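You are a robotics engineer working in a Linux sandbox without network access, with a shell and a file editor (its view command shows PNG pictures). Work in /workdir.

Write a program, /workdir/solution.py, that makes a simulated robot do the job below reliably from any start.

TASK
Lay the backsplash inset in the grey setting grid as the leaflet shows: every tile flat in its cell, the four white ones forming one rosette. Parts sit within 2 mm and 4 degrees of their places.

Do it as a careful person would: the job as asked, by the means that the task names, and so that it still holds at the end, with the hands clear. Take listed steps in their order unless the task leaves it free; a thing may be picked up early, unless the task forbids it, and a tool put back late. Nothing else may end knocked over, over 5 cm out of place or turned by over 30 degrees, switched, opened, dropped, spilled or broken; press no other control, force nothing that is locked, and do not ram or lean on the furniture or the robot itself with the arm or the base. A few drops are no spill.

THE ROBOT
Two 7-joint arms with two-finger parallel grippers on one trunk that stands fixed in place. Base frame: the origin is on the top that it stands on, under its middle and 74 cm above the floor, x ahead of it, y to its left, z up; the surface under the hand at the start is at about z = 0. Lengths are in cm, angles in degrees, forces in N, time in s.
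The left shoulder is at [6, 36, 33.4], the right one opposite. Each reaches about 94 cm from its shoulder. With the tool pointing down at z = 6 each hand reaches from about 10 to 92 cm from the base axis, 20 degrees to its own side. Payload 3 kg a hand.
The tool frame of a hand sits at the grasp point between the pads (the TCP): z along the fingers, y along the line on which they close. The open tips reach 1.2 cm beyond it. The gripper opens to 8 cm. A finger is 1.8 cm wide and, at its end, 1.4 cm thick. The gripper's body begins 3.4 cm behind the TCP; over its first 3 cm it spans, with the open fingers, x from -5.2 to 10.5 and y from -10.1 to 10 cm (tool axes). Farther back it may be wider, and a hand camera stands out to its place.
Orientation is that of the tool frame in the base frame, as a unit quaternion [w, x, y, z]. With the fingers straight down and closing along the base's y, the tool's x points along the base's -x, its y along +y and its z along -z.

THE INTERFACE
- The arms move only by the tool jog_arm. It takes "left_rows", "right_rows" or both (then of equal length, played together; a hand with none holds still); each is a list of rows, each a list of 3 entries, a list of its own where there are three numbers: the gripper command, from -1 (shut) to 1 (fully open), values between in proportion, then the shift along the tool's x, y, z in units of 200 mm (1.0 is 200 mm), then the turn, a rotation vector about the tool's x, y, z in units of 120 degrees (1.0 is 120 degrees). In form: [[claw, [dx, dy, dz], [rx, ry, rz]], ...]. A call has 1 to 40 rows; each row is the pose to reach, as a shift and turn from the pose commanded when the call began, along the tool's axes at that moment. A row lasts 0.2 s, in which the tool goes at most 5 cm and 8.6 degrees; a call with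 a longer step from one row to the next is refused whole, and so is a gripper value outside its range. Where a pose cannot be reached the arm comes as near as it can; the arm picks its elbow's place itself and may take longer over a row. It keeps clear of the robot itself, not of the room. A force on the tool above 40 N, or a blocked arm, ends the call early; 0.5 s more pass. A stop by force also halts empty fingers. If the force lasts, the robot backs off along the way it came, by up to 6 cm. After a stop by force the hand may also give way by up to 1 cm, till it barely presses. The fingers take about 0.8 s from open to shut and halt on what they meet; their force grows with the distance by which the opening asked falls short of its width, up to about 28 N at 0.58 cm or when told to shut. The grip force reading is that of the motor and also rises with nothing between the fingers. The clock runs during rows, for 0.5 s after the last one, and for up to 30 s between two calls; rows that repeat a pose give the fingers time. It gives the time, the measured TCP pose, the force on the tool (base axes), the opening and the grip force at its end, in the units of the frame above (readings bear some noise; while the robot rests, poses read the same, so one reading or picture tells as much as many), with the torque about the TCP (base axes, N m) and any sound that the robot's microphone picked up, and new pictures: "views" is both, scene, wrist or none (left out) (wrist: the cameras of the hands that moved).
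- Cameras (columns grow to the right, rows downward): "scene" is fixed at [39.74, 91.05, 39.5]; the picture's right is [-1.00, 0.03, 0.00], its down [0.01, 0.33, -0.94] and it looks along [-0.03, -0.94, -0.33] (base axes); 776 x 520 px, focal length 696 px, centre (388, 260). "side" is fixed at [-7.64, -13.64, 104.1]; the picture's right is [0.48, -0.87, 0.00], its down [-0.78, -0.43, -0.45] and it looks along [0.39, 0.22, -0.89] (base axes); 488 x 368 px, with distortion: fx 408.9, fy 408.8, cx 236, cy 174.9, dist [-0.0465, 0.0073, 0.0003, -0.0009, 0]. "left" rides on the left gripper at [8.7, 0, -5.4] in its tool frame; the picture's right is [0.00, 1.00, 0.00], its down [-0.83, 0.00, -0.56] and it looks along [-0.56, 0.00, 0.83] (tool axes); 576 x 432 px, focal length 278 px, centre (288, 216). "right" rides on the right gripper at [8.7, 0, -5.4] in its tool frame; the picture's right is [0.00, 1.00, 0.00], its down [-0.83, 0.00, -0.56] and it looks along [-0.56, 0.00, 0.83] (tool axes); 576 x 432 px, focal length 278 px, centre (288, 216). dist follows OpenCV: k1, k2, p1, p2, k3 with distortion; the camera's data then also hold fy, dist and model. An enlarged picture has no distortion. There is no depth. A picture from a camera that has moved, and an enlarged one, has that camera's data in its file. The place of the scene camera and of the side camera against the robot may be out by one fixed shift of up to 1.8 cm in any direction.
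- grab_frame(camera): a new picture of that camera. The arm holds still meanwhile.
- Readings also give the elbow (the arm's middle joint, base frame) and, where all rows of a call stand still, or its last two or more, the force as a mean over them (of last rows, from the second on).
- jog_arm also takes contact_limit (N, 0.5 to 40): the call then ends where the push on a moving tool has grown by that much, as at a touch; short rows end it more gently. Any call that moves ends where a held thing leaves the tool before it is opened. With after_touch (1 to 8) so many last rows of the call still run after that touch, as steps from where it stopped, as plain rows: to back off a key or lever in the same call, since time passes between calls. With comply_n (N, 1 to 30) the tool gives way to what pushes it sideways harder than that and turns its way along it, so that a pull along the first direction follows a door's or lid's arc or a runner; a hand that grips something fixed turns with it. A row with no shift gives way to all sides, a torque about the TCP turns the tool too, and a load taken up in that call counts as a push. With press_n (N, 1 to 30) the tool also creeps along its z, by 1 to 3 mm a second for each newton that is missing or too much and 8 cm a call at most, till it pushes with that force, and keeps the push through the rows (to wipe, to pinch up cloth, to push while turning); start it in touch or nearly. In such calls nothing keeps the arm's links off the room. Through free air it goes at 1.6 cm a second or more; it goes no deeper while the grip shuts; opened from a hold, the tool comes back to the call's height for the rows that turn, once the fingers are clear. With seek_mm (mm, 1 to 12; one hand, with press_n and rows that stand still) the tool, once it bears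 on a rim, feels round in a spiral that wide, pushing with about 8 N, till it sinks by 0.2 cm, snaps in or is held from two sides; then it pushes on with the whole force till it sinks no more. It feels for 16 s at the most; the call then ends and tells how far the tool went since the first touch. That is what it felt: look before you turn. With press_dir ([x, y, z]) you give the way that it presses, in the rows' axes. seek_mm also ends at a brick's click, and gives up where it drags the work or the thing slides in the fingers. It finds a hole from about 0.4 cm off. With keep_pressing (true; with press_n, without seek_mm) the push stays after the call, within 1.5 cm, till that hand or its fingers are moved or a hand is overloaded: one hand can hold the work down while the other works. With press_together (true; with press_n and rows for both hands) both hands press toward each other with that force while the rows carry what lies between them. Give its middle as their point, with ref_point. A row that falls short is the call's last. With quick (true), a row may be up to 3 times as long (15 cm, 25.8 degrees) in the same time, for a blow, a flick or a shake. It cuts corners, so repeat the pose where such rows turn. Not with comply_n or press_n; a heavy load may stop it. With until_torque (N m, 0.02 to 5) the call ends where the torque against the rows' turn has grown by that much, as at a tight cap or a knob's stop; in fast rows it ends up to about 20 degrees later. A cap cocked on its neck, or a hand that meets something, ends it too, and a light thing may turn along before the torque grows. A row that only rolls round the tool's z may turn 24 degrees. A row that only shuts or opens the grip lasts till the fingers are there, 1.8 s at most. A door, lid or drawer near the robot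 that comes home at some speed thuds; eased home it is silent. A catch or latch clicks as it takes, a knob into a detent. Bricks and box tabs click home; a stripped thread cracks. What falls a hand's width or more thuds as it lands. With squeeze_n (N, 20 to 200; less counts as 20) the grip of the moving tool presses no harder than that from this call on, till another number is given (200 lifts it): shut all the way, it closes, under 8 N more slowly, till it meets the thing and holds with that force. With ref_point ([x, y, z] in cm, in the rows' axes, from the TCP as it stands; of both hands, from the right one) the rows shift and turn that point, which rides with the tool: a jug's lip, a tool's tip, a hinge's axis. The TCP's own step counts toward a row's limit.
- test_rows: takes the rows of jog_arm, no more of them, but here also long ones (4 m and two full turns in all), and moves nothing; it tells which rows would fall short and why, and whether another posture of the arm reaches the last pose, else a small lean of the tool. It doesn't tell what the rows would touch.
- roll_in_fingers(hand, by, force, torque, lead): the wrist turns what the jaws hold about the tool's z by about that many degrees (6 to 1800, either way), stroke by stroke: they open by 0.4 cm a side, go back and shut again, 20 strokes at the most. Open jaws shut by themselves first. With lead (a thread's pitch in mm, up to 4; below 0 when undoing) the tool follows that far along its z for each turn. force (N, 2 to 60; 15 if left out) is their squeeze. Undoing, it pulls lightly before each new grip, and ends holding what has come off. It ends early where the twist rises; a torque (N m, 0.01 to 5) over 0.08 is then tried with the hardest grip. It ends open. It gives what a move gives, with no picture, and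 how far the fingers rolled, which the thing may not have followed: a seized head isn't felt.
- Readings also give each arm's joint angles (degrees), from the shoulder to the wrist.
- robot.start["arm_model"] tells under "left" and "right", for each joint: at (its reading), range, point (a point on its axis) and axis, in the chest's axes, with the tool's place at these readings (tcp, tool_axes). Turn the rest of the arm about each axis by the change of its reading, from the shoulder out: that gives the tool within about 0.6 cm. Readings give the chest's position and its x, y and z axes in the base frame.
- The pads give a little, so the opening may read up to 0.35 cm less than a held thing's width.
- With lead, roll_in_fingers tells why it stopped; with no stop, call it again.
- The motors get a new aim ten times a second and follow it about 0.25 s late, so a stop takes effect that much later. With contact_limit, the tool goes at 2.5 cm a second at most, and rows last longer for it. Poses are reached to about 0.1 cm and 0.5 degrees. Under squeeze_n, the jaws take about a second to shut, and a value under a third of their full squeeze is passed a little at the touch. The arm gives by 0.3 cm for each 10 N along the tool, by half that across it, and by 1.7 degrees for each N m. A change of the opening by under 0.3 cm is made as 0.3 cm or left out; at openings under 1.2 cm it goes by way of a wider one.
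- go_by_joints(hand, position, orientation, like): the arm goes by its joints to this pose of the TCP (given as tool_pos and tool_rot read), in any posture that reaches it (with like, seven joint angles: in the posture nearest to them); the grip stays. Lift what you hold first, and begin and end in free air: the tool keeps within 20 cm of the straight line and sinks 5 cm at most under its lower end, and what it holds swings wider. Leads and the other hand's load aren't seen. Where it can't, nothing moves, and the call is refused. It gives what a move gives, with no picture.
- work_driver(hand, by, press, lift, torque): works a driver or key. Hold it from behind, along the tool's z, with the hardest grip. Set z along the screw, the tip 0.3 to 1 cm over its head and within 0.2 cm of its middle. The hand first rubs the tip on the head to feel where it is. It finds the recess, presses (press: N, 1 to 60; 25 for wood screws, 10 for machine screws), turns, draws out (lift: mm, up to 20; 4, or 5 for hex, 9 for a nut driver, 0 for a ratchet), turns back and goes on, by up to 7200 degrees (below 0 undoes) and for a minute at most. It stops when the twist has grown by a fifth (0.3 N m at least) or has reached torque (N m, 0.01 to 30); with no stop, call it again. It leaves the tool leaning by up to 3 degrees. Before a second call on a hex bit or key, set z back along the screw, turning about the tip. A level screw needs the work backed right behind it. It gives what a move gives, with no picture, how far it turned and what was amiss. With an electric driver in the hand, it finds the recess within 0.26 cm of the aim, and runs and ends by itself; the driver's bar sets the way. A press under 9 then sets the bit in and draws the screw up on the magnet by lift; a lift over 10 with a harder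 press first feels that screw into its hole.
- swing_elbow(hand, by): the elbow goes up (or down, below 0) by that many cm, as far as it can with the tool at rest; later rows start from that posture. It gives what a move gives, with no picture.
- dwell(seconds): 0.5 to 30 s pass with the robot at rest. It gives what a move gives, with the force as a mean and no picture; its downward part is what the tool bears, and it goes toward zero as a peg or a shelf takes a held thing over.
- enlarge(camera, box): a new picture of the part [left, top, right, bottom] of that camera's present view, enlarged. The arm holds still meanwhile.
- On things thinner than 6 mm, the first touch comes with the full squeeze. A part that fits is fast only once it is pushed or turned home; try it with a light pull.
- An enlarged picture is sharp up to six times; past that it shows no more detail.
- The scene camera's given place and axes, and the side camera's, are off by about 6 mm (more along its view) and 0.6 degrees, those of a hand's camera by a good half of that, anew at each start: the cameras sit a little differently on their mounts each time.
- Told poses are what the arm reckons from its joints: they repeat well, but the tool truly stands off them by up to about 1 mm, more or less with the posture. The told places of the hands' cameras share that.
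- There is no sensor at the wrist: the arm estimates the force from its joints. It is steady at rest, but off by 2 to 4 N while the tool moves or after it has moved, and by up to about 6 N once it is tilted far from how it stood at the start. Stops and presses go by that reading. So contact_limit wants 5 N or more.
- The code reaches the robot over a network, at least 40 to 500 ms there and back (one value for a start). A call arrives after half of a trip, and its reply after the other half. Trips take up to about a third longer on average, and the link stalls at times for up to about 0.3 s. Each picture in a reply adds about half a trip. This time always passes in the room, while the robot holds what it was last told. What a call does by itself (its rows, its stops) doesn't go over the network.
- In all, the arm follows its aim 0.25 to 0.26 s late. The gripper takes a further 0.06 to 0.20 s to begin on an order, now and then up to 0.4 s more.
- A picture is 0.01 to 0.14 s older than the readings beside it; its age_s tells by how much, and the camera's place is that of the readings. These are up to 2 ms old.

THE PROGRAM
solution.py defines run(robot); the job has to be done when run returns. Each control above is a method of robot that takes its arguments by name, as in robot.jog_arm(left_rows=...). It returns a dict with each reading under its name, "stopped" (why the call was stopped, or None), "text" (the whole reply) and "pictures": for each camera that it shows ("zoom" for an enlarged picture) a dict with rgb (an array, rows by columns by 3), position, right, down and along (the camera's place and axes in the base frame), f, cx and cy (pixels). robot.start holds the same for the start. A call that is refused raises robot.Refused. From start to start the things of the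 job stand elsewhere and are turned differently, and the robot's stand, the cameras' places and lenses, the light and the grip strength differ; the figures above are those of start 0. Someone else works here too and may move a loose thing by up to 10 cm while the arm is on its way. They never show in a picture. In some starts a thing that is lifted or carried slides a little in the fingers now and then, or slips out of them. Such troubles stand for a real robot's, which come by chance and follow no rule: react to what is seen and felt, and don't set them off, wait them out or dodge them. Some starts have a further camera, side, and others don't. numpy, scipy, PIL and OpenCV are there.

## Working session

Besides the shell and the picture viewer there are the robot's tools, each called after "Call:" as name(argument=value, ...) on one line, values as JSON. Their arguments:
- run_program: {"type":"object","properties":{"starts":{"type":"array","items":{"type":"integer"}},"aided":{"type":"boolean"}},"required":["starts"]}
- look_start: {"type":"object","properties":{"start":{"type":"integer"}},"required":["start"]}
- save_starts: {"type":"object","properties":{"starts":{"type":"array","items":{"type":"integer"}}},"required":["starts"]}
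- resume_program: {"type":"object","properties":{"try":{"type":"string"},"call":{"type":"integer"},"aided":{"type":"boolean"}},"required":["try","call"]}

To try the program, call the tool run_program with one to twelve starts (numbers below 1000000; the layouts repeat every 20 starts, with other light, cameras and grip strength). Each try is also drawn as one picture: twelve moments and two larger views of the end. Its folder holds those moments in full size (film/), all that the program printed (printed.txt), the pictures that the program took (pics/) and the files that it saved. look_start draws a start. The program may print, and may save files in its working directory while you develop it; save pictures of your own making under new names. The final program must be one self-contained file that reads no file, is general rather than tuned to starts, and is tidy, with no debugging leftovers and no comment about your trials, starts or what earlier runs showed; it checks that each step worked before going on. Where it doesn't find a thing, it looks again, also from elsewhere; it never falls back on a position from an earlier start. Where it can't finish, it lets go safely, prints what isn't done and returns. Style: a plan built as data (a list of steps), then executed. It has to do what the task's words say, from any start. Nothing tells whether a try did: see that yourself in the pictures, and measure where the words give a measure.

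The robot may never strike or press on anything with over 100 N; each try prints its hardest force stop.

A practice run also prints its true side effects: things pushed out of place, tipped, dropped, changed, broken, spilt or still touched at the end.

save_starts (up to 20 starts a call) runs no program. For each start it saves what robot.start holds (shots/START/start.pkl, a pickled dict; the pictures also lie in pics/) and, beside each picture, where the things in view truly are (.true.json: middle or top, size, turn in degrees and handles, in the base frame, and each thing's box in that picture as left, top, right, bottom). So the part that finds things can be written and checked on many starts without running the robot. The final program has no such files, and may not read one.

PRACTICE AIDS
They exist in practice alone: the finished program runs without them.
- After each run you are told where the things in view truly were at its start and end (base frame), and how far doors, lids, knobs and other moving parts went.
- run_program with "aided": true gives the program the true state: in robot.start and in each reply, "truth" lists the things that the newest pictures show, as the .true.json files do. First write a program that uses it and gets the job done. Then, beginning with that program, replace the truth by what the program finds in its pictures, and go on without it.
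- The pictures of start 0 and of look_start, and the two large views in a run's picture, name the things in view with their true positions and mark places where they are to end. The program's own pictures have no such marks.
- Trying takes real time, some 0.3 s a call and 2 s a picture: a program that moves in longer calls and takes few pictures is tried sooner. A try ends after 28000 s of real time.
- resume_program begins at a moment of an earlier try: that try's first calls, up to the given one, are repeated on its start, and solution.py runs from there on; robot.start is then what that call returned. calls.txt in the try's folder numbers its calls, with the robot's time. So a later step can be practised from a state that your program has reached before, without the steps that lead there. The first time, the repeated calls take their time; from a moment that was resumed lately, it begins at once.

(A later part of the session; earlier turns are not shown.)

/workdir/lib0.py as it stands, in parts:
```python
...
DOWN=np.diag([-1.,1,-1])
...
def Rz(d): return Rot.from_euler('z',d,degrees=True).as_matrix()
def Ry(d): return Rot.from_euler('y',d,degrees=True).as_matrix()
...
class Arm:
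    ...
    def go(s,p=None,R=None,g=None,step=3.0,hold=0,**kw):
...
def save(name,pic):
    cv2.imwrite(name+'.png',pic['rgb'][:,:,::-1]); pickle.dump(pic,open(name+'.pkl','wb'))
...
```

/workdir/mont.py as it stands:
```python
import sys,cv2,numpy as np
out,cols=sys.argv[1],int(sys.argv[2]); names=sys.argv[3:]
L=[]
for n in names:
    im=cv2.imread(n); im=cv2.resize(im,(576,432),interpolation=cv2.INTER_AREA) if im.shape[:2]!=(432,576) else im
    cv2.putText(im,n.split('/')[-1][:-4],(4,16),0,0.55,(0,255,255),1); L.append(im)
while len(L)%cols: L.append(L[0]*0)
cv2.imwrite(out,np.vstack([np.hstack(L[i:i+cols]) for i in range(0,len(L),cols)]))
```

```bash
cd /workdir/runs/006_start4; cut -c1-200 printed.txt | grep -v MAP; python3 /workdir/mont.py /workdir/tmp/m.png 3 h?.png
```

```text
left cmd [40. 10. 30.] err [-0.01 -0.09 -0.05] [0.11 0.   0.11] F [1.6, 1.4, 1.2] open 7.99 0.2 q [12.9, -20.0, 23.9, 143.3, 9.5, 55.6, 30.1] t 3.0
right cmd [ 36. -25.  32.] err [-0.08 -0.06 -0.05] [ 0.11 -0.11  0.11] F [0.1, -0.6, 0.9] open 7.99 0.0 q [32.9, -42.9, -12.1, 158.4, -9.1, 64.0, 27.8] t 5.6
left cmd [36.  8. 22.] err [ 0.05 -0.06  0.05] [-0.1   0.05 -0.1 ] F [0.7, 2.1, 1.3] open 7.99 0.0 q [63.6, -19.1, -24.8, 161.0, 67.5, 24.6, -112.0] t 9.1
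right cmd [ 36. -20.  16.] err [-0.05 -0.03 -0.03] [0.   0.   0.11] F [0.3, -0.2, 1.0] open 4.0 0.0 q [36.7, -16.4, -10.1, 166.7, -5.8, 29.6, 32.0] t 11.5
right cmd [ 36. -20.  16.] err [-0.04  0.   -0.03] [0.   0.16 0.  ] F [0.9, -2.1, 1.4] open 4.0 0.0 q [51.5, -17.8, -27.3, 166.3, -15.9, 30.6, -50.8] t 16.0
left cmd [42. 20. 35.] err [ 0.02 -0.02  0.01] [ 0.   -0.    0.11] F [-0.4, 0.2, -1.1] open 7.99 0.0 q [5.5, -29.2, 16.7, 143.8, 9.0, 64.6, 16.5] t 20.0
left cmd [40. 52. 55.] err [-0.03 -0.01 -0.03] [-0.23  0.   -0.11] F [0.2, -0.8, -0.6] open 7.99 0.1 q [-6.5, -31.7, -12.9, 116.5, -6.6, 94.5, -18.2] t 23.2
right cmd [32. 10. 16.] err [-0.03  0.06 -0.06] [-0.24  0.27 -0.1 ] F [-1.4, -1.7, 1.8] open 4.0 0.1 q [74.9, 12.5, -14.2, 131.2, 5.1, 37.2, -62.9] t 26.0
time 52.85694718360901
```

View /workdir/tmp/m.png

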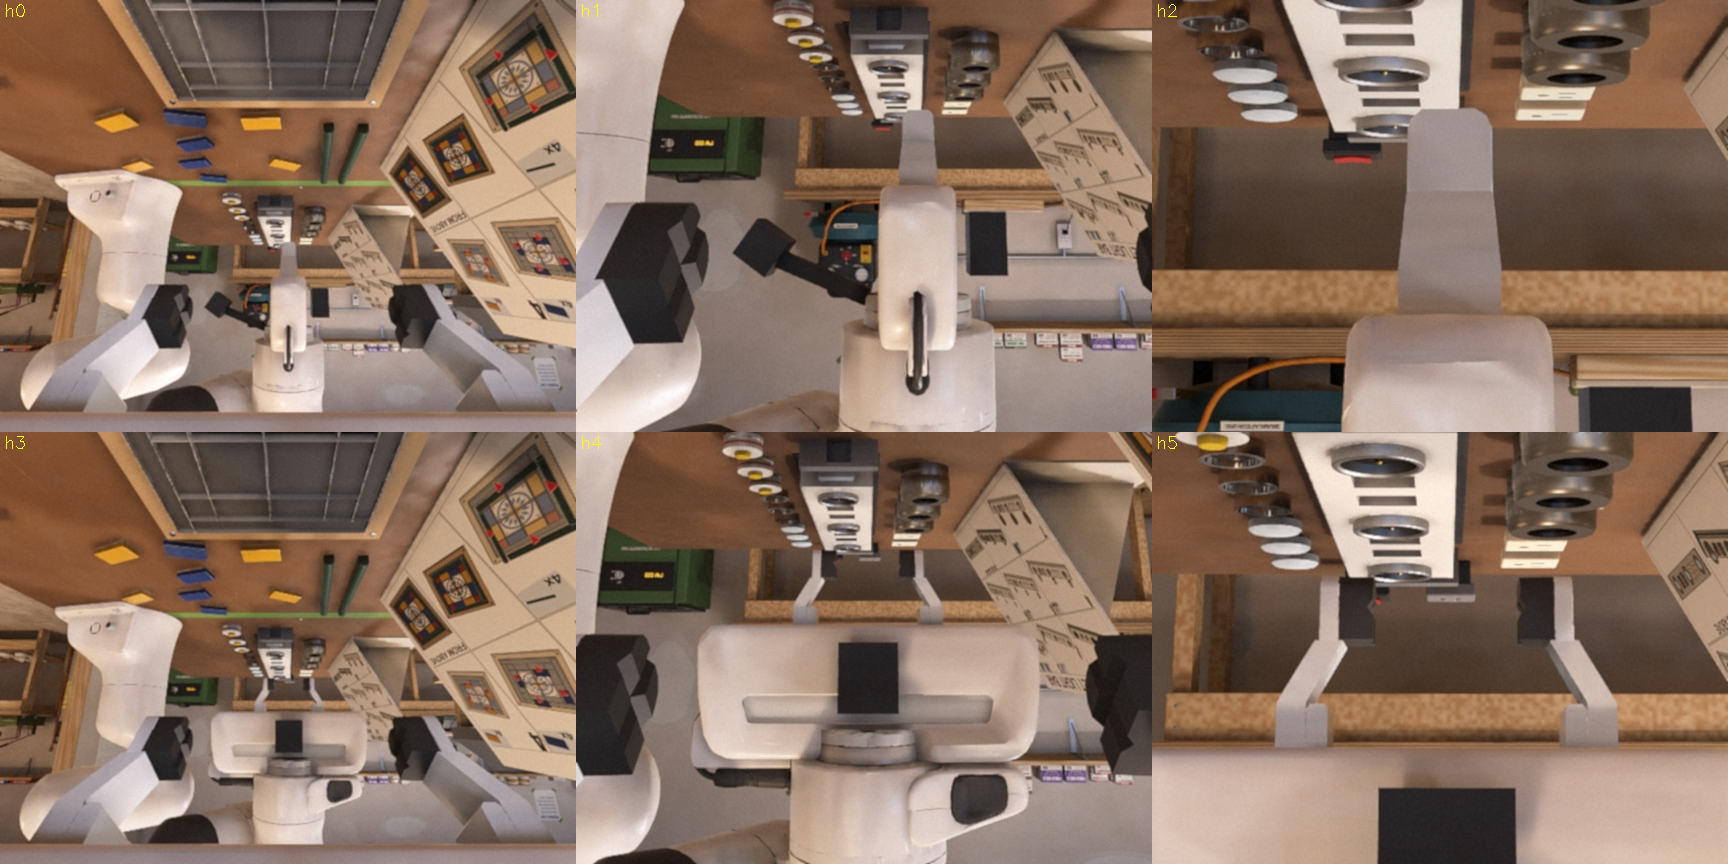

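```bash
cd /workdir; cat lib0.py > solution.py; cat >> solution.py <<'E'
import builtins
def camto(A,C,tilt,yaw,name):
    R=Rz(yaw)@Ry(tilt)@DOWN
    p=np.array(C)-R@np.array([8.7,0,-5.4])
    r=A.go(p,R,views='wrist',hold=1,step=4.5); pic=r['pictures'][A.h]; pic['q']=r[A.h+'_joint angles']; pic['tcp']=r[A.h+'_tool_pos']; save(name,pic)
def run(robot):
    import sys,io
    out=sys.stdout; sys.stdout=open('log.txt','w')
    R=Arm(robot,'right'); L=Arm(robot,'left')
    G=np.array([33,3.5,0])
    R.go(R.p+[-2,0,6]); L.go(L.p+[-2,0,6])
    for A,O,sg in ((R,L,1),(L,R,-1)):
        O.go([44,45*sg,48],DOWN,step=4.5)
        camto(A,[32,3,34],28,0,A.h+'_top')
        camto(A,[30,22*sg,32],34,0,A.h+'_side')
        camto(A,[24,12*sg,28],34,-50*sg,A.h+'_base')
        camto(A,[36,26*sg,36],12,0,A.h+'_trim')
        camto(A,[24,3,36],0,0,A.h+'_leaf')
        for i,(yaw,d,h,tilt) in enumerate(((0,-6,20,20),(0,-10,13,0),(90,-10,13,0),(90,-5,21,22),(180,-7,19,0))):
            camto(A,G+Rz(yaw*sg)@np.array([d,0,h]),tilt,yaw*sg,f'{A.h}_cal{i}')
        A.go([33,3.75,22],Rz(90*sg)@DOWN)
        A.go([33,3.75,32],DOWN)
    sys.stdout.flush(); sys.stdout=out
E
```

```text
(no output)
```

Call:
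run_program(starts=[0,1,2,3])

```text
start 0: the program ran to its end; ended at 70 s after 28 calls; force stops 0; side effects: none; picture: runs/007_start0/film.png
truly, at the start (base frame, cm): rosette tile middle [13.4, 12.2, 0.5], turned 34.0 degrees; blue border tile middle [21.7, -12.2, 0.5], turned -1.0 degrees; yellow border tile middle [12.0, -11.2, 0.5], turned 27.0 degrees; red corner tile middle [17.1, 38.7, 0.5], turned -94.0 degrees; green pencil trim middle [42.8, 31.3, 0.8], turned -91.0 degrees; rosette tile middle [10.8, 23.6, 0.5], turned -86.0 degrees; blue border tile middle [24.4, -23.9, 0.5], turned -23.0 degrees; yellow border tile middle [14.8, -26.0, 0.5], turned 19.0 degrees; red corner tile middle [20.8, 23.6, 0.5], turned -77.0 degrees; green pencil trim middle [52.5, 23.7, 0.8], turned -67.0 degrees; rosette tile middle [29.6, 22.3, 0.5], turned 157.0 degrees; blue border tile middle [33.3, -18.1, 0.5], turned -1.0 degrees; yellow border tile middle [29.0, -12.0, 0.5], turned 13.0 degrees; red corner tile middle [38.4, 30.1, 0.5], turned -67.0 degrees; green pencil trim middle [40.8, -20.5, 0.8], turned -89.0 degrees; rosette tile middle [22.7, 30.6, 0.5], turned -106.0 degrees
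truly, at the end (base frame, cm): rosette tile middle [13.4, 12.2, 0.5], turned 34.0 degrees; blue border tile middle [21.7, -12.2, 0.5], turned -1.0 degrees; yellow border tile middle [12.0, -11.2, 0.5], turned 27.0 degrees; red corner tile middle [17.1, 38.7, 0.5], turned -94.0 degrees; green pencil trim middle [42.8, 31.3, 0.8], turned -91.0 degrees; rosette tile middle [10.8, 23.6, 0.5], turned -86.0 degrees; blue border tile middle [24.4, -23.9, 0.5], turned -23.0 degrees; yellow border tile middle [14.8, -26.0, 0.5], turned 19.0 degrees; red corner tile middle [20.8, 23.6, 0.5], turned -77.0 degrees; green pencil trim middle [52.5, 23.7, 0.8], turned -67.0 degrees; rosette tile middle [29.6, 22.3, 0.5], turned 157.0 degrees; blue border tile middle [33.3, -18.1, 0.5], turned -1.0 degrees; yellow border tile middle [29.0, -12.0, 0.5], turned 13.0 degrees; red corner tile middle [38.4, 30.1, 0.5], turned -67.0 degrees; green pencil trim middle [40.8, -20.5, 0.8], turned -89.0 degrees; rosette tile middle [22.7, 30.6, 0.5], turned -106.0 degrees

start 1: the program ran to its end; ended at 74 s after 28 calls; force stops 0; side effects: none; picture: runs/007_start1/film.png
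truly, at the start (base frame, cm): rosette tile middle [14.5, 10.9, 0.5], turned 26.0 degrees; blue border tile middle [13.7, -3.8, 0.5], turned -30.0 degrees; yellow border tile middle [24.4, -19.3, 0.5], turned -3.0 degrees; red corner tile middle [21.7, 35.7, 0.5], turned -114.0 degrees; green pencil trim middle [43.1, 29.5, 0.8], turned -86.0 degrees; rosette tile middle [21.2, 28.4, 0.5], turned -59.0 degrees; blue border tile middle [16.2, -19.0, 0.5], turned 4.0 degrees; yellow border tile middle [22.3, -27.2, 0.5], turned -13.0 degrees; red corner tile middle [28.0, 38.0, 0.5], turned -90.0 degrees; green pencil trim middle [48.5, 29.9, 0.8], turned -89.0 degrees; rosette tile middle [32.8, 20.5, 0.5], turned 179.0 degrees; blue border tile middle [21.0, -12.6, 0.5], turned -6.0 degrees; yellow border tile middle [30.3, -14.4, 0.5], turned 18.0 degrees; red corner tile middle [32.0, 38.2, 0.5], turned -95.0 degrees; green pencil trim middle [40.6, -19.8, 0.8], turned -78.0 degrees; rosette tile middle [31.6, 29.5, 0.5], turned -93.0 degrees
truly, at the end (base frame, cm): rosette tile middle [14.5, 10.9, 0.5], turned 26.0 degrees; blue border tile middle [13.7, -3.8, 0.5], turned -30.0 degrees; yellow border tile middle [24.4, -19.3, 0.5], turned -3.0 degrees; red corner tile middle [21.7, 35.7, 0.5], turned -114.0 degrees; green pencil trim middle [43.1, 29.5, 0.8], turned -86.0 degrees; rosette tile middle [21.2, 28.4, 0.5], turned -59.0 degrees; blue border tile middle [16.2, -19.0, 0.5], turned 4.0 degrees; yellow border tile middle [22.3, -27.2, 0.5], turned -13.0 degrees; red corner tile middle [28.0, 38.0, 0.5], turned -90.0 degrees; green pencil trim middle [48.5, 29.9, 0.8], turned -89.0 degrees; rosette tile middle [32.8, 20.5, 0.5], turned 179.0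 degrees; blue border tile middle [21.0, -12.6, 0.5], turned -6.0 degrees; yellow border tile middle [30.3, -14.4, 0.5], turned 18.0 degrees; red corner tile middle [32.0, 38.2, 0.5], turned -95.0 degrees; green pencil trim middle [40.6, -19.8, 0.8], turned -78.0 degrees; rosette tile middle [31.6, 29.5, 0.5], turned -93.0 degrees

start 2: the program ran to its end; ended at 75 s after 28 calls; force stops 0; side effects: none; picture: runs/007_start2/film.png
truly, at the start (base frame, cm): rosette tile middle [15.9, 10.6, 0.5], turned -27.0 degrees; blue border tile middle [17.9, -7.3, 0.5], turned 8.0 degrees; yellow border tile middle [22.1, -17.7, 0.5], turned -5.0 degrees; red corner tile middle [16.7, 35.8, 0.5], turned -106.0 degrees; green pencil trim middle [42.6, 28.3, 0.8], turned -91.0 degrees; rosette tile middle [22.7, 21.3, 0.5], turned -65.0 degrees; blue border tile middle [14.5, -20.1, 0.5], turned 35.0 degrees; yellow border tile middle [20.1, -31.6, 0.5], turned -36.0 degrees; red corner tile middle [23.8, 32.5, 0.5], turned -67.0 degrees; green pencil trim middle [54.7, 27.4, 0.8], turned -112.0 degrees; rosette tile middle [31.9, 21.6, 0.5], turned 173.0 degrees; blue border tile middle [33.6, -18.9, 0.5], turned 10.0 degrees; yellow border tile middle [31.8, -13.0, 0.5], turned 20.0 degrees; red corner tile middle [28.3, 32.0, 0.5], turned -80.0 degrees; green pencil trim middle [40.4, -20.2, 0.8], turned -84.0 degrees; rosette tile middle [35.5, 30.6, 0.5], turned -97.0 degrees
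truly, at the end (base frame, cm): rosette tile middle [15.9, 10.6, 0.5], turned -27.0 degrees; blue border tile middle [17.9, -7.3, 0.5], turned 8.0 degrees; yellow border tile middle [22.1, -17.7, 0.5], turned -5.0 degrees; red corner tile middle [16.7, 35.8, 0.5], turned -106.0 degrees; green pencil trim middle [42.6, 28.3, 0.8], turned -91.0 degrees; rosette tile middle [22.7, 21.3, 0.5], turned -65.0 degrees; blue border tile middle [14.5, -20.1, 0.5], turned 35.0 degrees; yellow border tile middle [20.1, -31.6, 0.5], turned -36.0 degrees; red corner tile middle [23.8, 32.5, 0.5], turned -67.0 degrees; green pencil trim middle [54.7, 27.4, 0.8], turned -112.0 degrees; rosette tile middle [31.9, 21.6, 0.5], turned 173.0 degrees; blue border tile middle [33.6, -18.9, 0.5], turned 10.0 degrees; yellow border tile middle [31.8, -13.0, 0.5], turned 20.0 degrees; red corner tile middle [28.3, 32.0, 0.5], turned -80.0 degrees; green pencil trim middle [40.4, -20.2, 0.8], turned -84.0 degrees; rosette tile middle [35.5, 30.6, 0.5], turned -97.0 degrees

start 3: the program ran to its end; ended at 67 s after 28 calls; force stops 0; side effects: none; picture: runs/007_start3/film.png
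truly, at the start (base frame, cm): rosette tile middle [16.3, 10.6, 0.5], turned 28.0 degrees; blue border tile middle [18.0, -9.0, 0.5], turned -2.0 degrees; yellow border tile middle [19.9, -14.1, 0.5], turned -15.0 degrees; red corner tile middle [21.4, 36.9, 0.5], turned -67.0 degrees; green pencil trim middle [43.5, 27.7, 0.8], turned -83.0 degrees; rosette tile middle [23.7, 24.2, 0.5], turned -85.0 degrees; blue border tile middle [25.3, -23.6, 0.5], turned -14.0 degrees; yellow border tile middle [35.2, -36.0, 0.5], turned 2.0 degrees; red corner tile middle [29.8, 35.1, 0.5], turned -88.0 degrees; green pencil trim middle [49.0, 30.0, 0.8], turned -96.0 degrees; rosette tile middle [32.0, 22.3, 0.5], turned -172.0 degrees; blue border tile middle [32.9, -18.4, 0.5], turned -1.0 degrees; yellow border tile middle [32.1, -11.9, 0.5], turned 18.0 degrees; red corner tile middle [24.4, 29.9, 0.5], turned -69.0 degrees; green pencil trim middle [40.5, -21.7, 0.8], turned -85.0 degrees; rosette tile middle [35.3, 30.1, 0.5], turned -95.0 degrees
truly, at the end (base frame, cm): rosette tile middle [16.3, 10.6, 0.5], turned 28.0 degrees; blue border tile middle [18.0, -9.0, 0.5], turned -2.0 degrees; yellow border tile middle [19.9, -14.1, 0.5], turned -15.0 degrees; red corner tile middle [21.4, 36.9, 0.5], turned -67.0 degrees; green pencil trim middle [43.5, 27.7, 0.8], turned -83.0 degrees; rosette tile middle [23.7, 24.2, 0.5], turned -85.0 degrees; blue border tile middle [25.3, -23.6, 0.5], turned -14.0 degrees; yellow border tile middle [35.2, -36.0, 0.5], turned 2.0 degrees; red corner tile middle [29.8, 35.1, 0.5], turned -88.0 degrees; green pencil trim middle [49.0, 30.0, 0.8], turned -96.0 degrees; rosette tile middle [32.0, 22.3, 0.5], turned -172.0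 degrees; blue border tile middle [32.9, -18.4, 0.5], turned -1.0 degrees; yellow border tile middle [32.1, -11.9, 0.5], turned 18.0 degrees; red corner tile middle [24.4, 29.9, 0.5], turned -69.0 degrees; green pencil trim middle [40.5, -21.7, 0.8], turned -85.0 degrees; rosette tile middle [35.3, 30.1, 0.5], turned -95.0 degrees
```

```bash
cd /workdir/runs; ls; cd 007_start0; grep -c STOP log.txt; python3 /workdir/mont.py /workdir/tmp/m.png 3 {right,left}_{top,side,base,trim,leaf}.png right_cal1.png left_cal4.png
```

```text
002_start1
003_start4
004_start4
005_start4
006_start4
007_start0
007_start1
007_start2
007_start3
0
```

View /workdir/tmp/m.png

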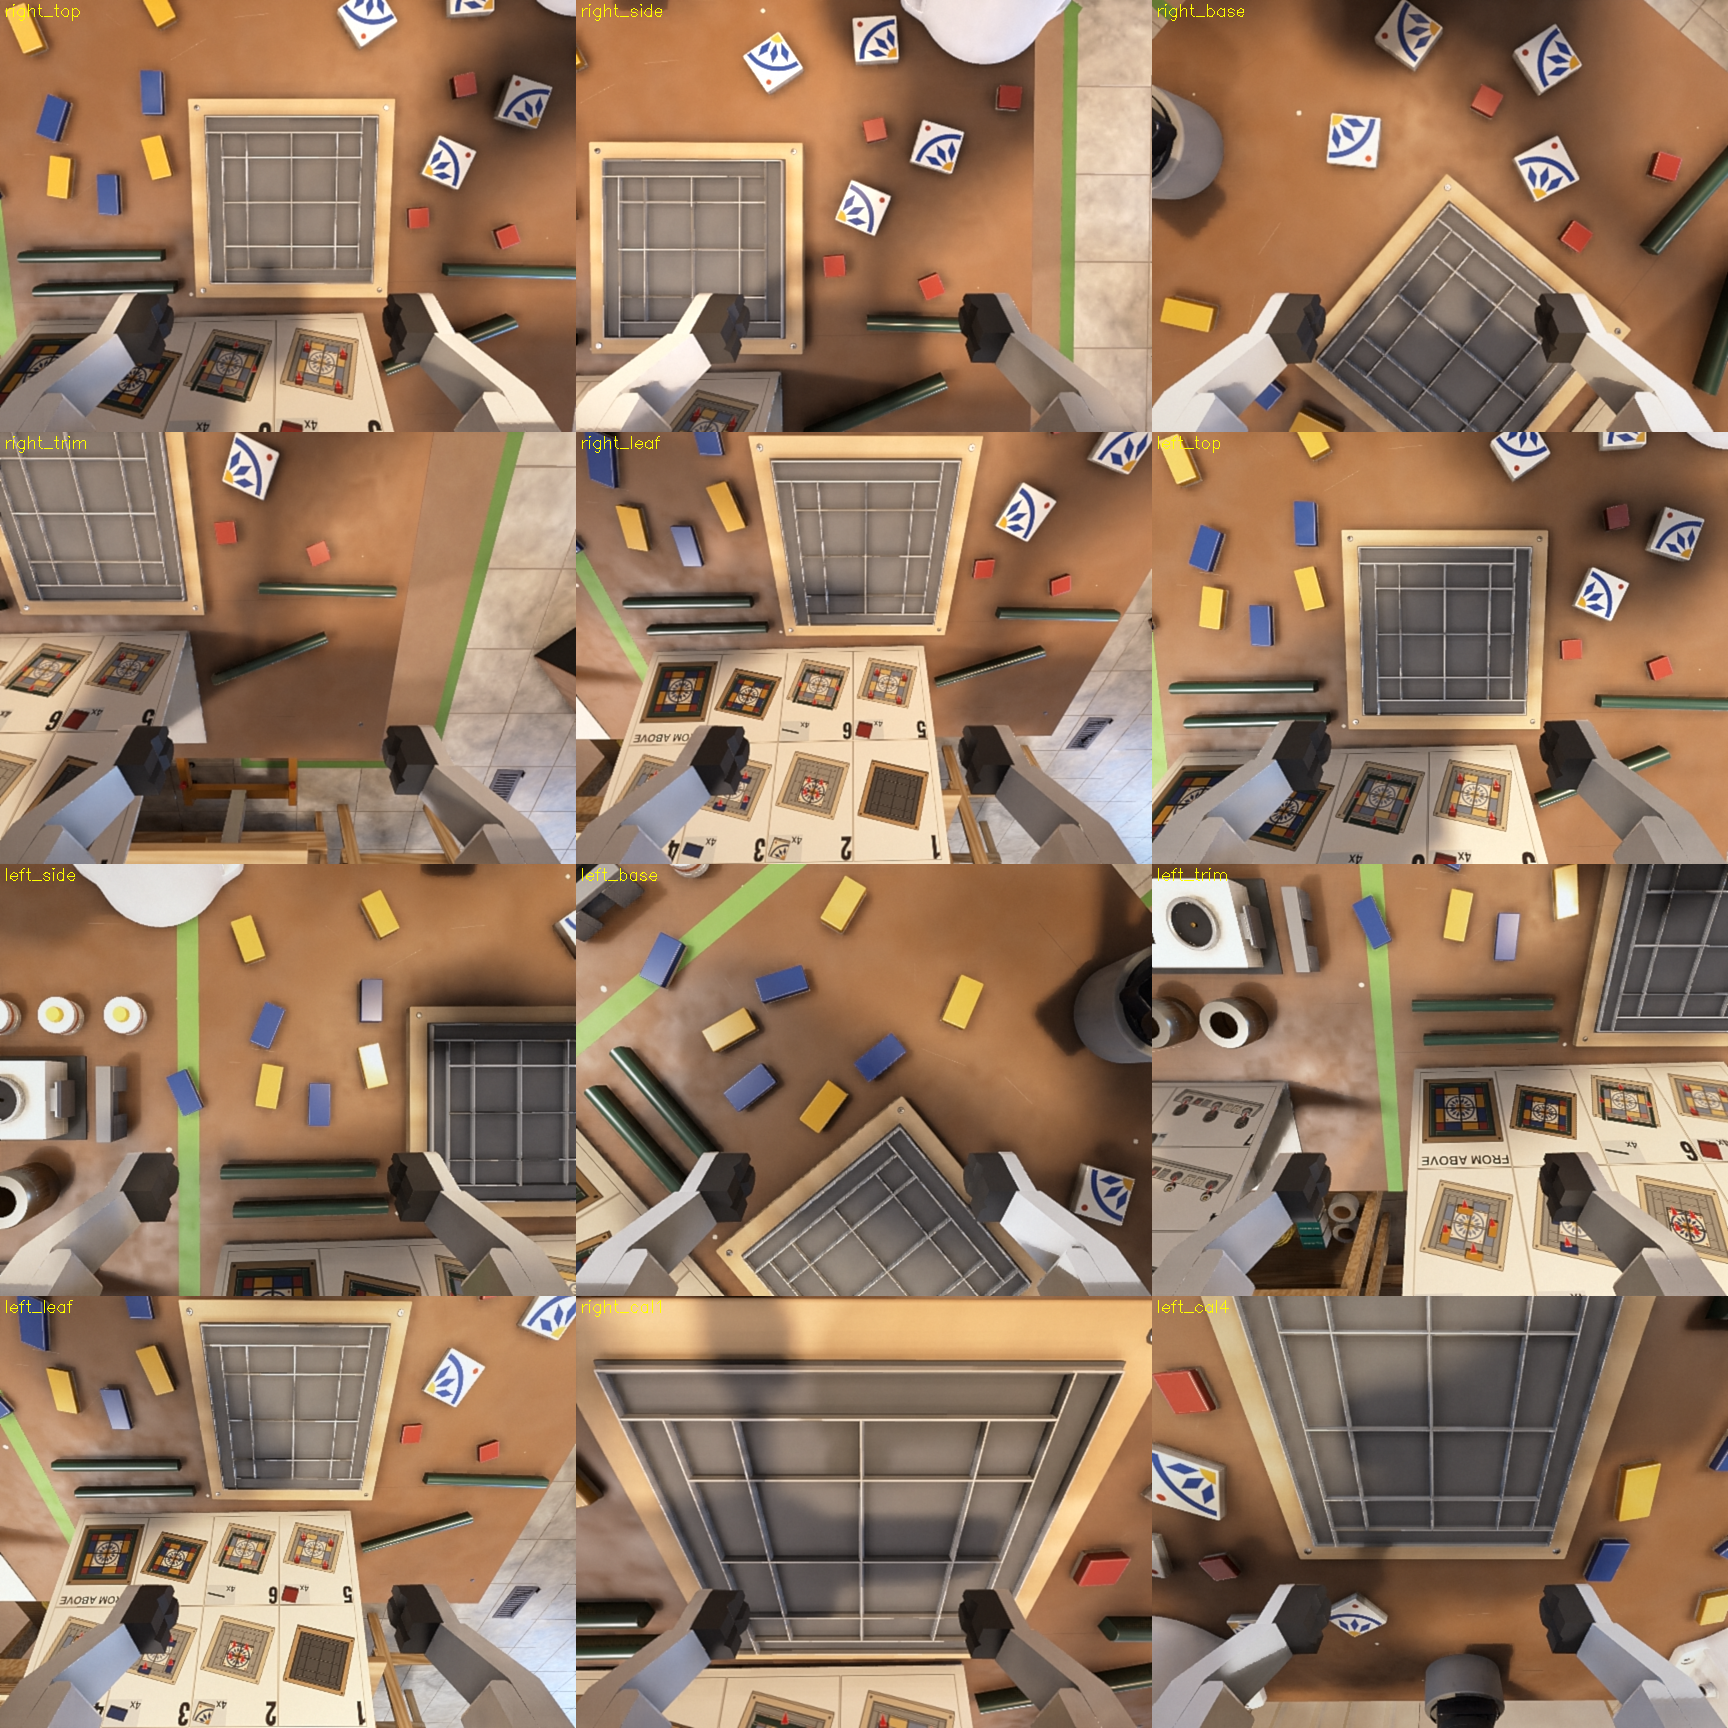

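Call:
run_program(starts=[4,5,6,7,8,9,10,11])

```text
start 4: the program ran to its end; ended at 69 s after 28 calls; force stops 0; side effects: none; picture: runs/008_start4/film.png
truly, at the start (base frame, cm): rosette tile middle [13.4, 14.6, 0.5], turned -25.0 degrees; blue border tile middle [23.5, -10.8, 0.5], turned -11.0 degrees; yellow border tile middle [14.7, -11.4, 0.5], turned 21.0 degrees; red corner tile middle [17.9, 35.6, 0.5], turned -80.0 degrees; green pencil trim middle [44.4, 31.5, 0.8], turned -89.0 degrees; rosette tile middle [21.0, 26.4, 0.5], turned -82.0 degrees; blue border tile middle [20.7, -22.9, 0.5], turned 13.0 degrees; yellow border tile middle [10.8, -23.8, 0.5], turned 26.0 degrees; red corner tile middle [39.8, 31.4, 0.5], turned -103.0 degrees; green pencil trim middle [54.2, 28.8, 0.8], turned -114.0 degrees; rosette tile middle [31.6, 21.3, 0.5], turned -166.0 degrees; blue border tile middle [22.7, -16.9, 0.5], turned 16.0 degrees; yellow border tile middle [32.6, -11.4, 0.5], turned 3.0 degrees; red corner tile middle [27.6, 37.0, 0.5], turned -92.0 degrees; green pencil trim middle [41.8, -21.0, 0.8], turned -85.0 degrees; rosette tile middle [29.8, 30.7, 0.5], turned -77.0 degrees
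truly, at the end (base frame, cm): rosette tile middle [13.4, 14.6, 0.5], turned -25.0 degrees; blue border tile middle [23.5, -10.8, 0.5], turned -11.0 degrees; yellow border tile middle [14.7, -11.4, 0.5], turned 21.0 degrees; red corner tile middle [17.9, 35.6, 0.5], turned -80.0 degrees; green pencil trim middle [44.4, 31.5, 0.8], turned -89.0 degrees; rosette tile middle [21.0, 26.4, 0.5], turned -82.0 degrees; blue border tile middle [20.7, -22.9, 0.5], turned 13.0 degrees; yellow border tile middle [10.8, -23.8, 0.5], turned 26.0 degrees; red corner tile middle [39.8, 31.4, 0.5], turned -103.0 degrees; green pencil trim middle [54.2, 28.8, 0.8], turned -114.0 degrees; rosette tile middle [31.6, 21.3, 0.5], turned -166.0 degrees; blue border tile middle [22.7, -16.9, 0.5], turned 16.0 degrees; yellow border tile middle [32.6, -11.4, 0.5], turned 3.0 degrees; red corner tile middle [27.6, 37.0, 0.5], turned -92.0 degrees; green pencil trim middle [41.8, -21.0, 0.8], turned -85.0 degrees; rosette tile middle [29.8, 30.7, 0.5], turned -77.0 degrees

start 5: the program ran to its end; ended at 76 s after 28 calls; force stops 0; side effects: none; picture: runs/008_start5/film.png
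truly, at the start (base frame, cm): rosette tile middle [16.5, 21.6, 0.5], turned 22.0 degrees; blue border tile middle [20.7, -12.3, 0.5], turned -19.0 degrees; yellow border tile middle [22.6, -19.4, 0.5], turned -7.0 degrees; red corner tile middle [18.6, 35.5, 0.5], turned -96.0 degrees; green pencil trim middle [42.9, 27.8, 0.8], turned -95.0 degrees; rosette tile middle [22.9, 29.2, 0.5], turned -106.0 degrees; blue border tile middle [15.6, -24.0, 0.5], turned 12.0 degrees; yellow border tile middle [20.3, -31.7, 0.5], turned 31.0 degrees; red corner tile middle [27.3, 35.2, 0.5], turned -101.0 degrees; green pencil trim middle [48.0, 28.8, 0.8], turned -90.0 degrees; rosette tile middle [32.5, 22.1, 0.5], turned 166.0 degrees; blue border tile middle [32.0, -17.4, 0.5], turned -3.0 degrees; yellow border tile middle [32.5, -12.6, 0.5], turned -5.0 degrees; red corner tile middle [32.5, 35.9, 0.5], turned -90.0 degrees; green pencil trim middle [39.4, -19.8, 0.8], turned -84.0 degrees; rosette tile middle [30.8, 29.8, 0.5], turned -90.0 degrees
truly, at the end (base frame, cm): rosette tile middle [16.5, 21.6, 0.5], turned 22.0 degrees; blue border tile middle [20.7, -12.3, 0.5], turned -19.0 degrees; yellow border tile middle [22.6, -19.4, 0.5], turned -7.0 degrees; red corner tile middle [18.6, 35.5, 0.5], turned -96.0 degrees; green pencil trim middle [42.9, 27.8, 0.8], turned -95.0 degrees; rosette tile middle [22.9, 29.2, 0.5], turned -106.0 degrees; blue border tile middle [15.6, -24.0, 0.5], turned 12.0 degrees; yellow border tile middle [20.3, -31.7, 0.5], turned 31.0 degrees; red corner tile middle [27.3, 35.2, 0.5], turned -101.0 degrees; green pencil trim middle [48.0, 28.8, 0.8], turned -90.0 degrees; rosette tile middle [32.5, 22.1, 0.5], turned 166.0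 degrees; blue border tile middle [32.0, -17.4, 0.5], turned -3.0 degrees; yellow border tile middle [32.5, -12.6, 0.5], turned -5.0 degrees; red corner tile middle [32.5, 35.9, 0.5], turned -90.0 degrees; green pencil trim middle [39.4, -19.8, 0.8], turned -84.0 degrees; rosette tile middle [30.8, 29.8, 0.5], turned -90.0 degrees

start 6: the program ran to its end; ended at 66 s after 28 calls; force stops 0; side effects: none; picture: runs/008_start6/film.png
truly, at the start (base frame, cm): rosette tile middle [16.9, 19.3, 0.5], turned 6.0 degrees; blue border tile middle [19.7, -11.0, 0.5], turned 32.0 degrees; yellow border tile middle [17.1, -19.5, 0.5], turned 8.0 degrees; red corner tile middle [19.8, 37.2, 0.5], turned -97.0 degrees; green pencil trim middle [43.6, 26.3, 0.8], turned -83.0 degrees; rosette tile middle [17.6, 30.5, 0.5], turned -73.0 degrees; blue border tile middle [9.9, -16.8, 0.5], turned -23.0 degrees; yellow border tile middle [18.0, -29.8, 0.5], turned -21.0 degrees; red corner tile middle [28.1, 36.6, 0.5], turned -88.0 degrees; green pencil trim middle [48.5, 25.2, 0.8], turned -90.0 degrees; rosette tile middle [25.8, 21.9, 0.5], turned -164.0 degrees; blue border tile middle [30.6, -17.4, 0.5], turned -14.0 degrees; yellow border tile middle [27.2, -12.5, 0.5], turned -1.0 degrees; red corner tile middle [36.1, 38.3, 0.5], turned -71.0 degrees; green pencil trim middle [39.5, -19.5, 0.8], turned -98.0 degrees; rosette tile middle [31.0, 30.8, 0.5], turned -105.0 degrees
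truly, at the end (base frame, cm): rosette tile middle [16.9, 19.3, 0.5], turned 6.0 degrees; blue border tile middle [19.7, -11.0, 0.5], turned 32.0 degrees; yellow border tile middle [17.1, -19.5, 0.5], turned 8.0 degrees; red corner tile middle [19.8, 37.2, 0.5], turned -97.0 degrees; green pencil trim middle [43.6, 26.3, 0.8], turned -83.0 degrees; rosette tile middle [17.6, 30.5, 0.5], turned -73.0 degrees; blue border tile middle [9.9, -16.8, 0.5], turned -23.0 degrees; yellow border tile middle [18.0, -29.8, 0.5], turned -21.0 degrees; red corner tile middle [28.1, 36.6, 0.5], turned -88.0 degrees; green pencil trim middle [48.5, 25.2, 0.8], turned -90.0 degrees; rosette tile middle [25.8, 21.9, 0.5], turned -164.0 degrees; blue border tile middle [30.6, -17.4, 0.5], turned -14.0 degrees; yellow border tile middle [27.2, -12.5, 0.5], turned -1.0 degrees; red corner tile middle [36.1, 38.3, 0.5], turned -71.0 degrees; green pencil trim middle [39.5, -19.5, 0.8], turned -98.0 degrees; rosette tile middle [31.0, 30.8, 0.5], turned -105.0 degrees

start 7: the program ran to its end; ended at 67 s after 28 calls; force stops 0; side effects: none; picture: runs/008_start7/film.png
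truly, at the start (base frame, cm): rosette tile middle [19.7, 19.6, 0.5], turned 9.0 degrees; blue border tile middle [17.9, -9.5, 0.5], turned 27.0 degrees; yellow border tile middle [25.6, -13.9, 0.5], turned -8.0 degrees; red corner tile middle [17.6, 36.6, 0.5], turned -63.0 degrees; green pencil trim middle [43.3, 28.6, 0.8], turned -90.0 degrees; rosette tile middle [21.1, 28.9, 0.5], turned -75.0 degrees; blue border tile middle [23.0, -21.2, 0.5], turned 21.0 degrees; yellow border tile middle [37.0, -35.0, 0.5], turned 8.0 degrees; red corner tile middle [22.1, 37.5, 0.5], turned -91.0 degrees; green pencil trim middle [48.0, 28.8, 0.8], turned -90.0 degrees; rosette tile middle [30.4, 22.0, 0.5], turned -166.0 degrees; blue border tile middle [34.5, -17.7, 0.5], turned -21.0 degrees; yellow border tile middle [34.3, -13.0, 0.5], turned 1.0 degrees; red corner tile middle [27.4, 33.8, 0.5], turned -90.0 degrees; green pencil trim middle [41.4, -22.3, 0.8], turned -88.0 degrees; rosette tile middle [37.3, 30.0, 0.5], turned -113.0 degrees
truly, at the end (base frame, cm): rosette tile middle [19.7, 19.6, 0.5], turned 9.0 degrees; blue border tile middle [17.9, -9.5, 0.5], turned 27.0 degrees; yellow border tile middle [25.6, -13.9, 0.5], turned -8.0 degrees; red corner tile middle [17.6, 36.6, 0.5], turned -63.0 degrees; green pencil trim middle [43.3, 28.6, 0.8], turned -90.0 degrees; rosette tile middle [21.1, 28.9, 0.5], turned -75.0 degrees; blue border tile middle [23.0, -21.2, 0.5], turned 21.0 degrees; yellow border tile middle [37.0, -35.0, 0.5], turned 8.0 degrees; red corner tile middle [22.1, 37.5, 0.5], turned -91.0 degrees; green pencil trim middle [48.0, 28.8, 0.8], turned -90.0 degrees; rosette tile middle [30.4, 22.0, 0.5], turned -166.0 degrees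; blue border tile middle [34.5, -17.7, 0.5], turned -21.0 degrees; yellow border tile middle [34.3, -13.0, 0.5], turned 1.0 degrees; red corner tile middle [27.4, 33.8, 0.5], turned -90.0 degrees; green pencil trim middle [41.4, -22.3, 0.8], turned -88.0 degrees; rosette tile middle [37.3, 30.0, 0.5], turned -113.0 degrees

start 8: the program ran to its end; ended at 77 s after 28 calls; force stops 0; side effects: none; picture: runs/008_start8/film.png
truly, at the start (base frame, cm): rosette tile middle [18.3, 22.1, 0.5], turned 33.0 degrees; blue border tile middle [14.2, 0.3, 0.5], turned 37.0 degrees; yellow border tile middle [13.8, -11.7, 0.5], turned -31.0 degrees; red corner tile middle [21.9, 37.3, 0.5], turned -106.0 degrees; green pencil trim middle [43.5, 29.5, 0.8], turned -92.0 degrees; rosette tile middle [17.1, 30.4, 0.5], turned -91.0 degrees; blue border tile middle [21.7, -23.9, 0.5], turned 15.0 degrees; yellow border tile middle [10.0, -17.6, 0.5], turned 0.0 degrees; red corner tile middle [36.1, 30.5, 0.5], turned -82.0 degrees; green pencil trim middle [47.6, 28.4, 0.8], turned -90.0 degrees; rosette tile middle [30.2, 21.2, 0.5], turned 169.0 degrees; blue border tile middle [32.3, -18.3, 0.5], turned 0.0 degrees; yellow border tile middle [32.7, -13.3, 0.5], turned -6.0 degrees; red corner tile middle [30.8, 37.2, 0.5], turned -60.0 degrees; green pencil trim middle [40.6, -20.9, 0.8], turned -103.0 degrees; rosette tile middle [26.4, 30.2, 0.5], turned -86.0 degrees
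truly, at the end (base frame, cm): rosette tile middle [18.3, 22.1, 0.5], turned 33.0 degrees; blue border tile middle [14.2, 0.3, 0.5], turned 37.0 degrees; yellow border tile middle [13.8, -11.7, 0.5], turned -31.0 degrees; red corner tile middle [21.9, 37.3, 0.5], turned -106.0 degrees; green pencil trim middle [43.5, 29.5, 0.8], turned -92.0 degrees; rosette tile middle [17.1, 30.4, 0.5], turned -91.0 degrees; blue border tile middle [21.7, -23.9, 0.5], turned 15.0 degrees; yellow border tile middle [10.0, -17.6, 0.5], turned 0.0 degrees; red corner tile middle [36.1, 30.5, 0.5], turned -82.0 degrees; green pencil trim middle [47.6, 28.4, 0.8], turned -90.0 degrees; rosette tile middle [30.2, 21.2, 0.5], turned 169.0 degrees; blue border tile middle [32.3, -18.3, 0.5], turned 0.0 degrees; yellow border tile middle [32.7, -13.3, 0.5], turned -6.0 degrees; red corner tile middle [30.8, 37.2, 0.5], turned -60.0 degrees; green pencil trim middle [40.6, -20.9, 0.8], turned -103.0 degrees; rosette tile middle [26.4, 30.2, 0.5], turned -86.0 degrees

start 9: the program ran to its end; ended at 75 s after 28 calls; force stops 0; side effects: none; picture: runs/008_start9/film.png
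truly, at the start (base frame, cm): rosette tile middle [16.3, 19.9, 0.5], turned -10.0 degrees; blue border tile middle [15.6, -4.9, 0.5], turned 4.0 degrees; yellow border tile middle [17.9, -15.8, 0.5], turned 32.0 degrees; red corner tile middle [16.8, 37.0, 0.5], turned -67.0 degrees; green pencil trim middle [43.9, 30.5, 0.8], turned -92.0 degrees; rosette tile middle [22.7, 30.1, 0.5], turned -67.0 degrees; blue border tile middle [13.2, -23.1, 0.5], turned 0.0 degrees; yellow border tile middle [24.5, -31.9, 0.5], turned 20.0 degrees; red corner tile middle [26.9, 37.5, 0.5], turned -90.0 degrees; green pencil trim middle [47.9, 26.5, 0.8], turned -93.0 degrees; rosette tile middle [27.2, 21.3, 0.5], turned 170.0 degrees; blue border tile middle [28.2, -19.8, 0.5], turned 1.0 degrees; yellow border tile middle [27.3, -11.9, 0.5], turned -4.0 degrees; red corner tile middle [22.4, 36.4, 0.5], turned -64.0 degrees; green pencil trim middle [41.9, -19.1, 0.8], turned -93.0 degrees; rosette tile middle [32.6, 30.8, 0.5], turned -90.0 degrees
truly, at the end (base frame, cm): rosette tile middle [16.3, 19.9, 0.5], turned -10.0 degrees; blue border tile middle [15.6, -4.9, 0.5], turned 4.0 degrees; yellow border tile middle [17.9, -15.8, 0.5], turned 32.0 degrees; red corner tile middle [16.8, 37.0, 0.5], turned -67.0 degrees; green pencil trim middle [43.9, 30.5, 0.8], turned -92.0 degrees; rosette tile middle [22.7, 30.1, 0.5], turned -67.0 degrees; blue border tile middle [13.2, -23.1, 0.5], turned 0.0 degrees; yellow border tile middle [24.5, -31.9, 0.5], turned 20.0 degrees; red corner tile middle [26.9, 37.5, 0.5], turned -90.0 degrees; green pencil trim middle [47.9, 26.5, 0.8], turned -93.0 degrees; rosette tile middle [27.2, 21.3, 0.5], turned 170.0 degrees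; blue border tile middle [28.2, -19.8, 0.5], turned 1.0 degrees; yellow border tile middle [27.3, -11.9, 0.5], turned -4.0 degrees; red corner tile middle [22.4, 36.4, 0.5], turned -64.0 degrees; green pencil trim middle [41.9, -19.1, 0.8], turned -93.0 degrees; rosette tile middle [32.6, 30.8, 0.5], turned -90.0 degrees

start 10: the program ran to its end; ended at 69 s after 28 calls; force stops 0; side effects: none; picture: runs/008_start10/film.png
truly, at the start (base frame, cm): rosette tile middle [12.1, 12.9, 0.5], turned -9.0 degrees; blue border tile middle [24.5, -12.0, 0.5], turned 14.0 degrees; yellow border tile middle [16.1, -5.7, 0.5], turned 8.0 degrees; red corner tile middle [17.2, 37.8, 0.5], turned -100.0 degrees; green pencil trim middle [42.4, 30.2, 0.8], turned -91.0 degrees; rosette tile middle [19.3, 30.4, 0.5], turned -107.0 degrees; blue border tile middle [19.2, -19.4, 0.5], turned 6.0 degrees; yellow border tile middle [19.6, -24.7, 0.5], turned 25.0 degrees; red corner tile middle [27.7, 35.1, 0.5], turned -93.0 degrees; green pencil trim middle [47.6, 27.1, 0.8], turned -85.0 degrees; rosette tile middle [24.5, 22.0, 0.5], turned 158.0 degrees; blue border tile middle [30.9, -17.0, 0.5], turned 4.0 degrees; yellow border tile middle [33.5, -12.4, 0.5], turned 6.0 degrees; red corner tile middle [37.9, 38.2, 0.5], turned -106.0 degrees; green pencil trim middle [41.4, -25.0, 0.8], turned -93.0 degrees; rosette tile middle [34.0, 30.0, 0.5], turned -121.0 degrees
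truly, at the end (base frame, cm): rosette tile middle [12.1, 12.9, 0.5], turned -9.0 degrees; blue border tile middle [24.5, -12.0, 0.5], turned 14.0 degrees; yellow border tile middle [16.1, -5.7, 0.5], turned 8.0 degrees; red corner tile middle [17.2, 37.8, 0.5], turned -100.0 degrees; green pencil trim middle [42.4, 30.2, 0.8], turned -91.0 degrees; rosette tile middle [19.3, 30.4, 0.5], turned -107.0 degrees; blue border tile middle [19.2, -19.4, 0.5], turned 6.0 degrees; yellow border tile middle [19.6, -24.7, 0.5], turned 25.0 degrees; red corner tile middle [27.7, 35.1, 0.5], turned -93.0 degrees; green pencil trim middle [47.6, 27.1, 0.8], turned -85.0 degrees; rosette tile middle [24.5, 22.0, 0.5], turned 158.0 degrees; blue border tile middle [30.9, -17.0, 0.5], turned 4.0 degrees; yellow border tile middle [33.5, -12.4, 0.5], turned 6.0 degrees; red corner tile middle [37.9, 38.2, 0.5], turned -106.0 degrees; green pencil trim middle [41.4, -25.0, 0.8], turned -93.0 degrees; rosette tile middle [34.0, 30.0, 0.5], turned -121.0 degrees

start 11: the program ran to its end; ended at 70 s after 28 calls; force stops 0; side effects: none; picture: runs/008_start11/film.png
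truly, at the start (base frame, cm): rosette tile middle [19.8, 17.9, 0.5], turned 31.0 degrees; blue border tile middle [17.4, -10.6, 0.5], turned -20.0 degrees; yellow border tile middle [24.8, -18.6, 0.5], turned -8.0 degrees; red corner tile middle [10.5, 24.5, 0.5], turned -112.0 degrees; green pencil trim middle [43.8, 27.1, 0.8], turned -88.0 degrees; rosette tile middle [16.7, 29.1, 0.5], turned -108.0 degrees; blue border tile middle [12.6, -17.0, 0.5], turned 29.0 degrees; yellow border tile middle [22.5, -27.9, 0.5], turned 10.0 degrees; red corner tile middle [31.7, 31.0, 0.5], turned -90.0 degrees; green pencil trim middle [47.2, 26.4, 0.8], turned -90.0 degrees; rosette tile middle [31.8, 21.5, 0.5], turned -158.0 degrees; blue border tile middle [32.5, -18.8, 0.5], turned 2.0 degrees; yellow border tile middle [29.9, -11.0, 0.5], turned 3.0 degrees; red corner tile middle [40.8, 39.0, 0.5], turned -94.0 degrees; green pencil trim middle [38.6, -22.3, 0.8], turned -96.0 degrees; rosette tile middle [24.0, 30.6, 0.5], turned -95.0 degrees
truly, at the end (base frame, cm): rosette tile middle [19.8, 17.9, 0.5], turned 31.0 degrees; blue border tile middle [17.4, -10.6, 0.5], turned -20.0 degrees; yellow border tile middle [24.8, -18.6, 0.5], turned -8.0 degrees; red corner tile middle [10.5, 24.5, 0.5], turned -112.0 degrees; green pencil trim middle [43.8, 27.1, 0.8], turned -88.0 degrees; rosette tile middle [16.7, 29.1, 0.5], turned -108.0 degrees; blue border tile middle [12.6, -17.0, 0.5], turned 29.0 degrees; yellow border tile middle [22.5, -27.9, 0.5], turned 10.0 degrees; red corner tile middle [31.7, 31.0, 0.5], turned -90.0 degrees; green pencil trim middle [47.2, 26.4, 0.8], turned -90.0 degrees; rosette tile middle [31.8, 21.5, 0.5], turned -158.0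 degrees; blue border tile middle [32.5, -18.8, 0.5], turned 2.0 degrees; yellow border tile middle [29.9, -11.0, 0.5], turned 3.0 degrees; red corner tile middle [40.8, 39.0, 0.5], turned -94.0 degrees; green pencil trim middle [38.6, -22.3, 0.8], turned -96.0 degrees; rosette tile middle [24.0, 30.6, 0.5], turned -95.0 degrees
```

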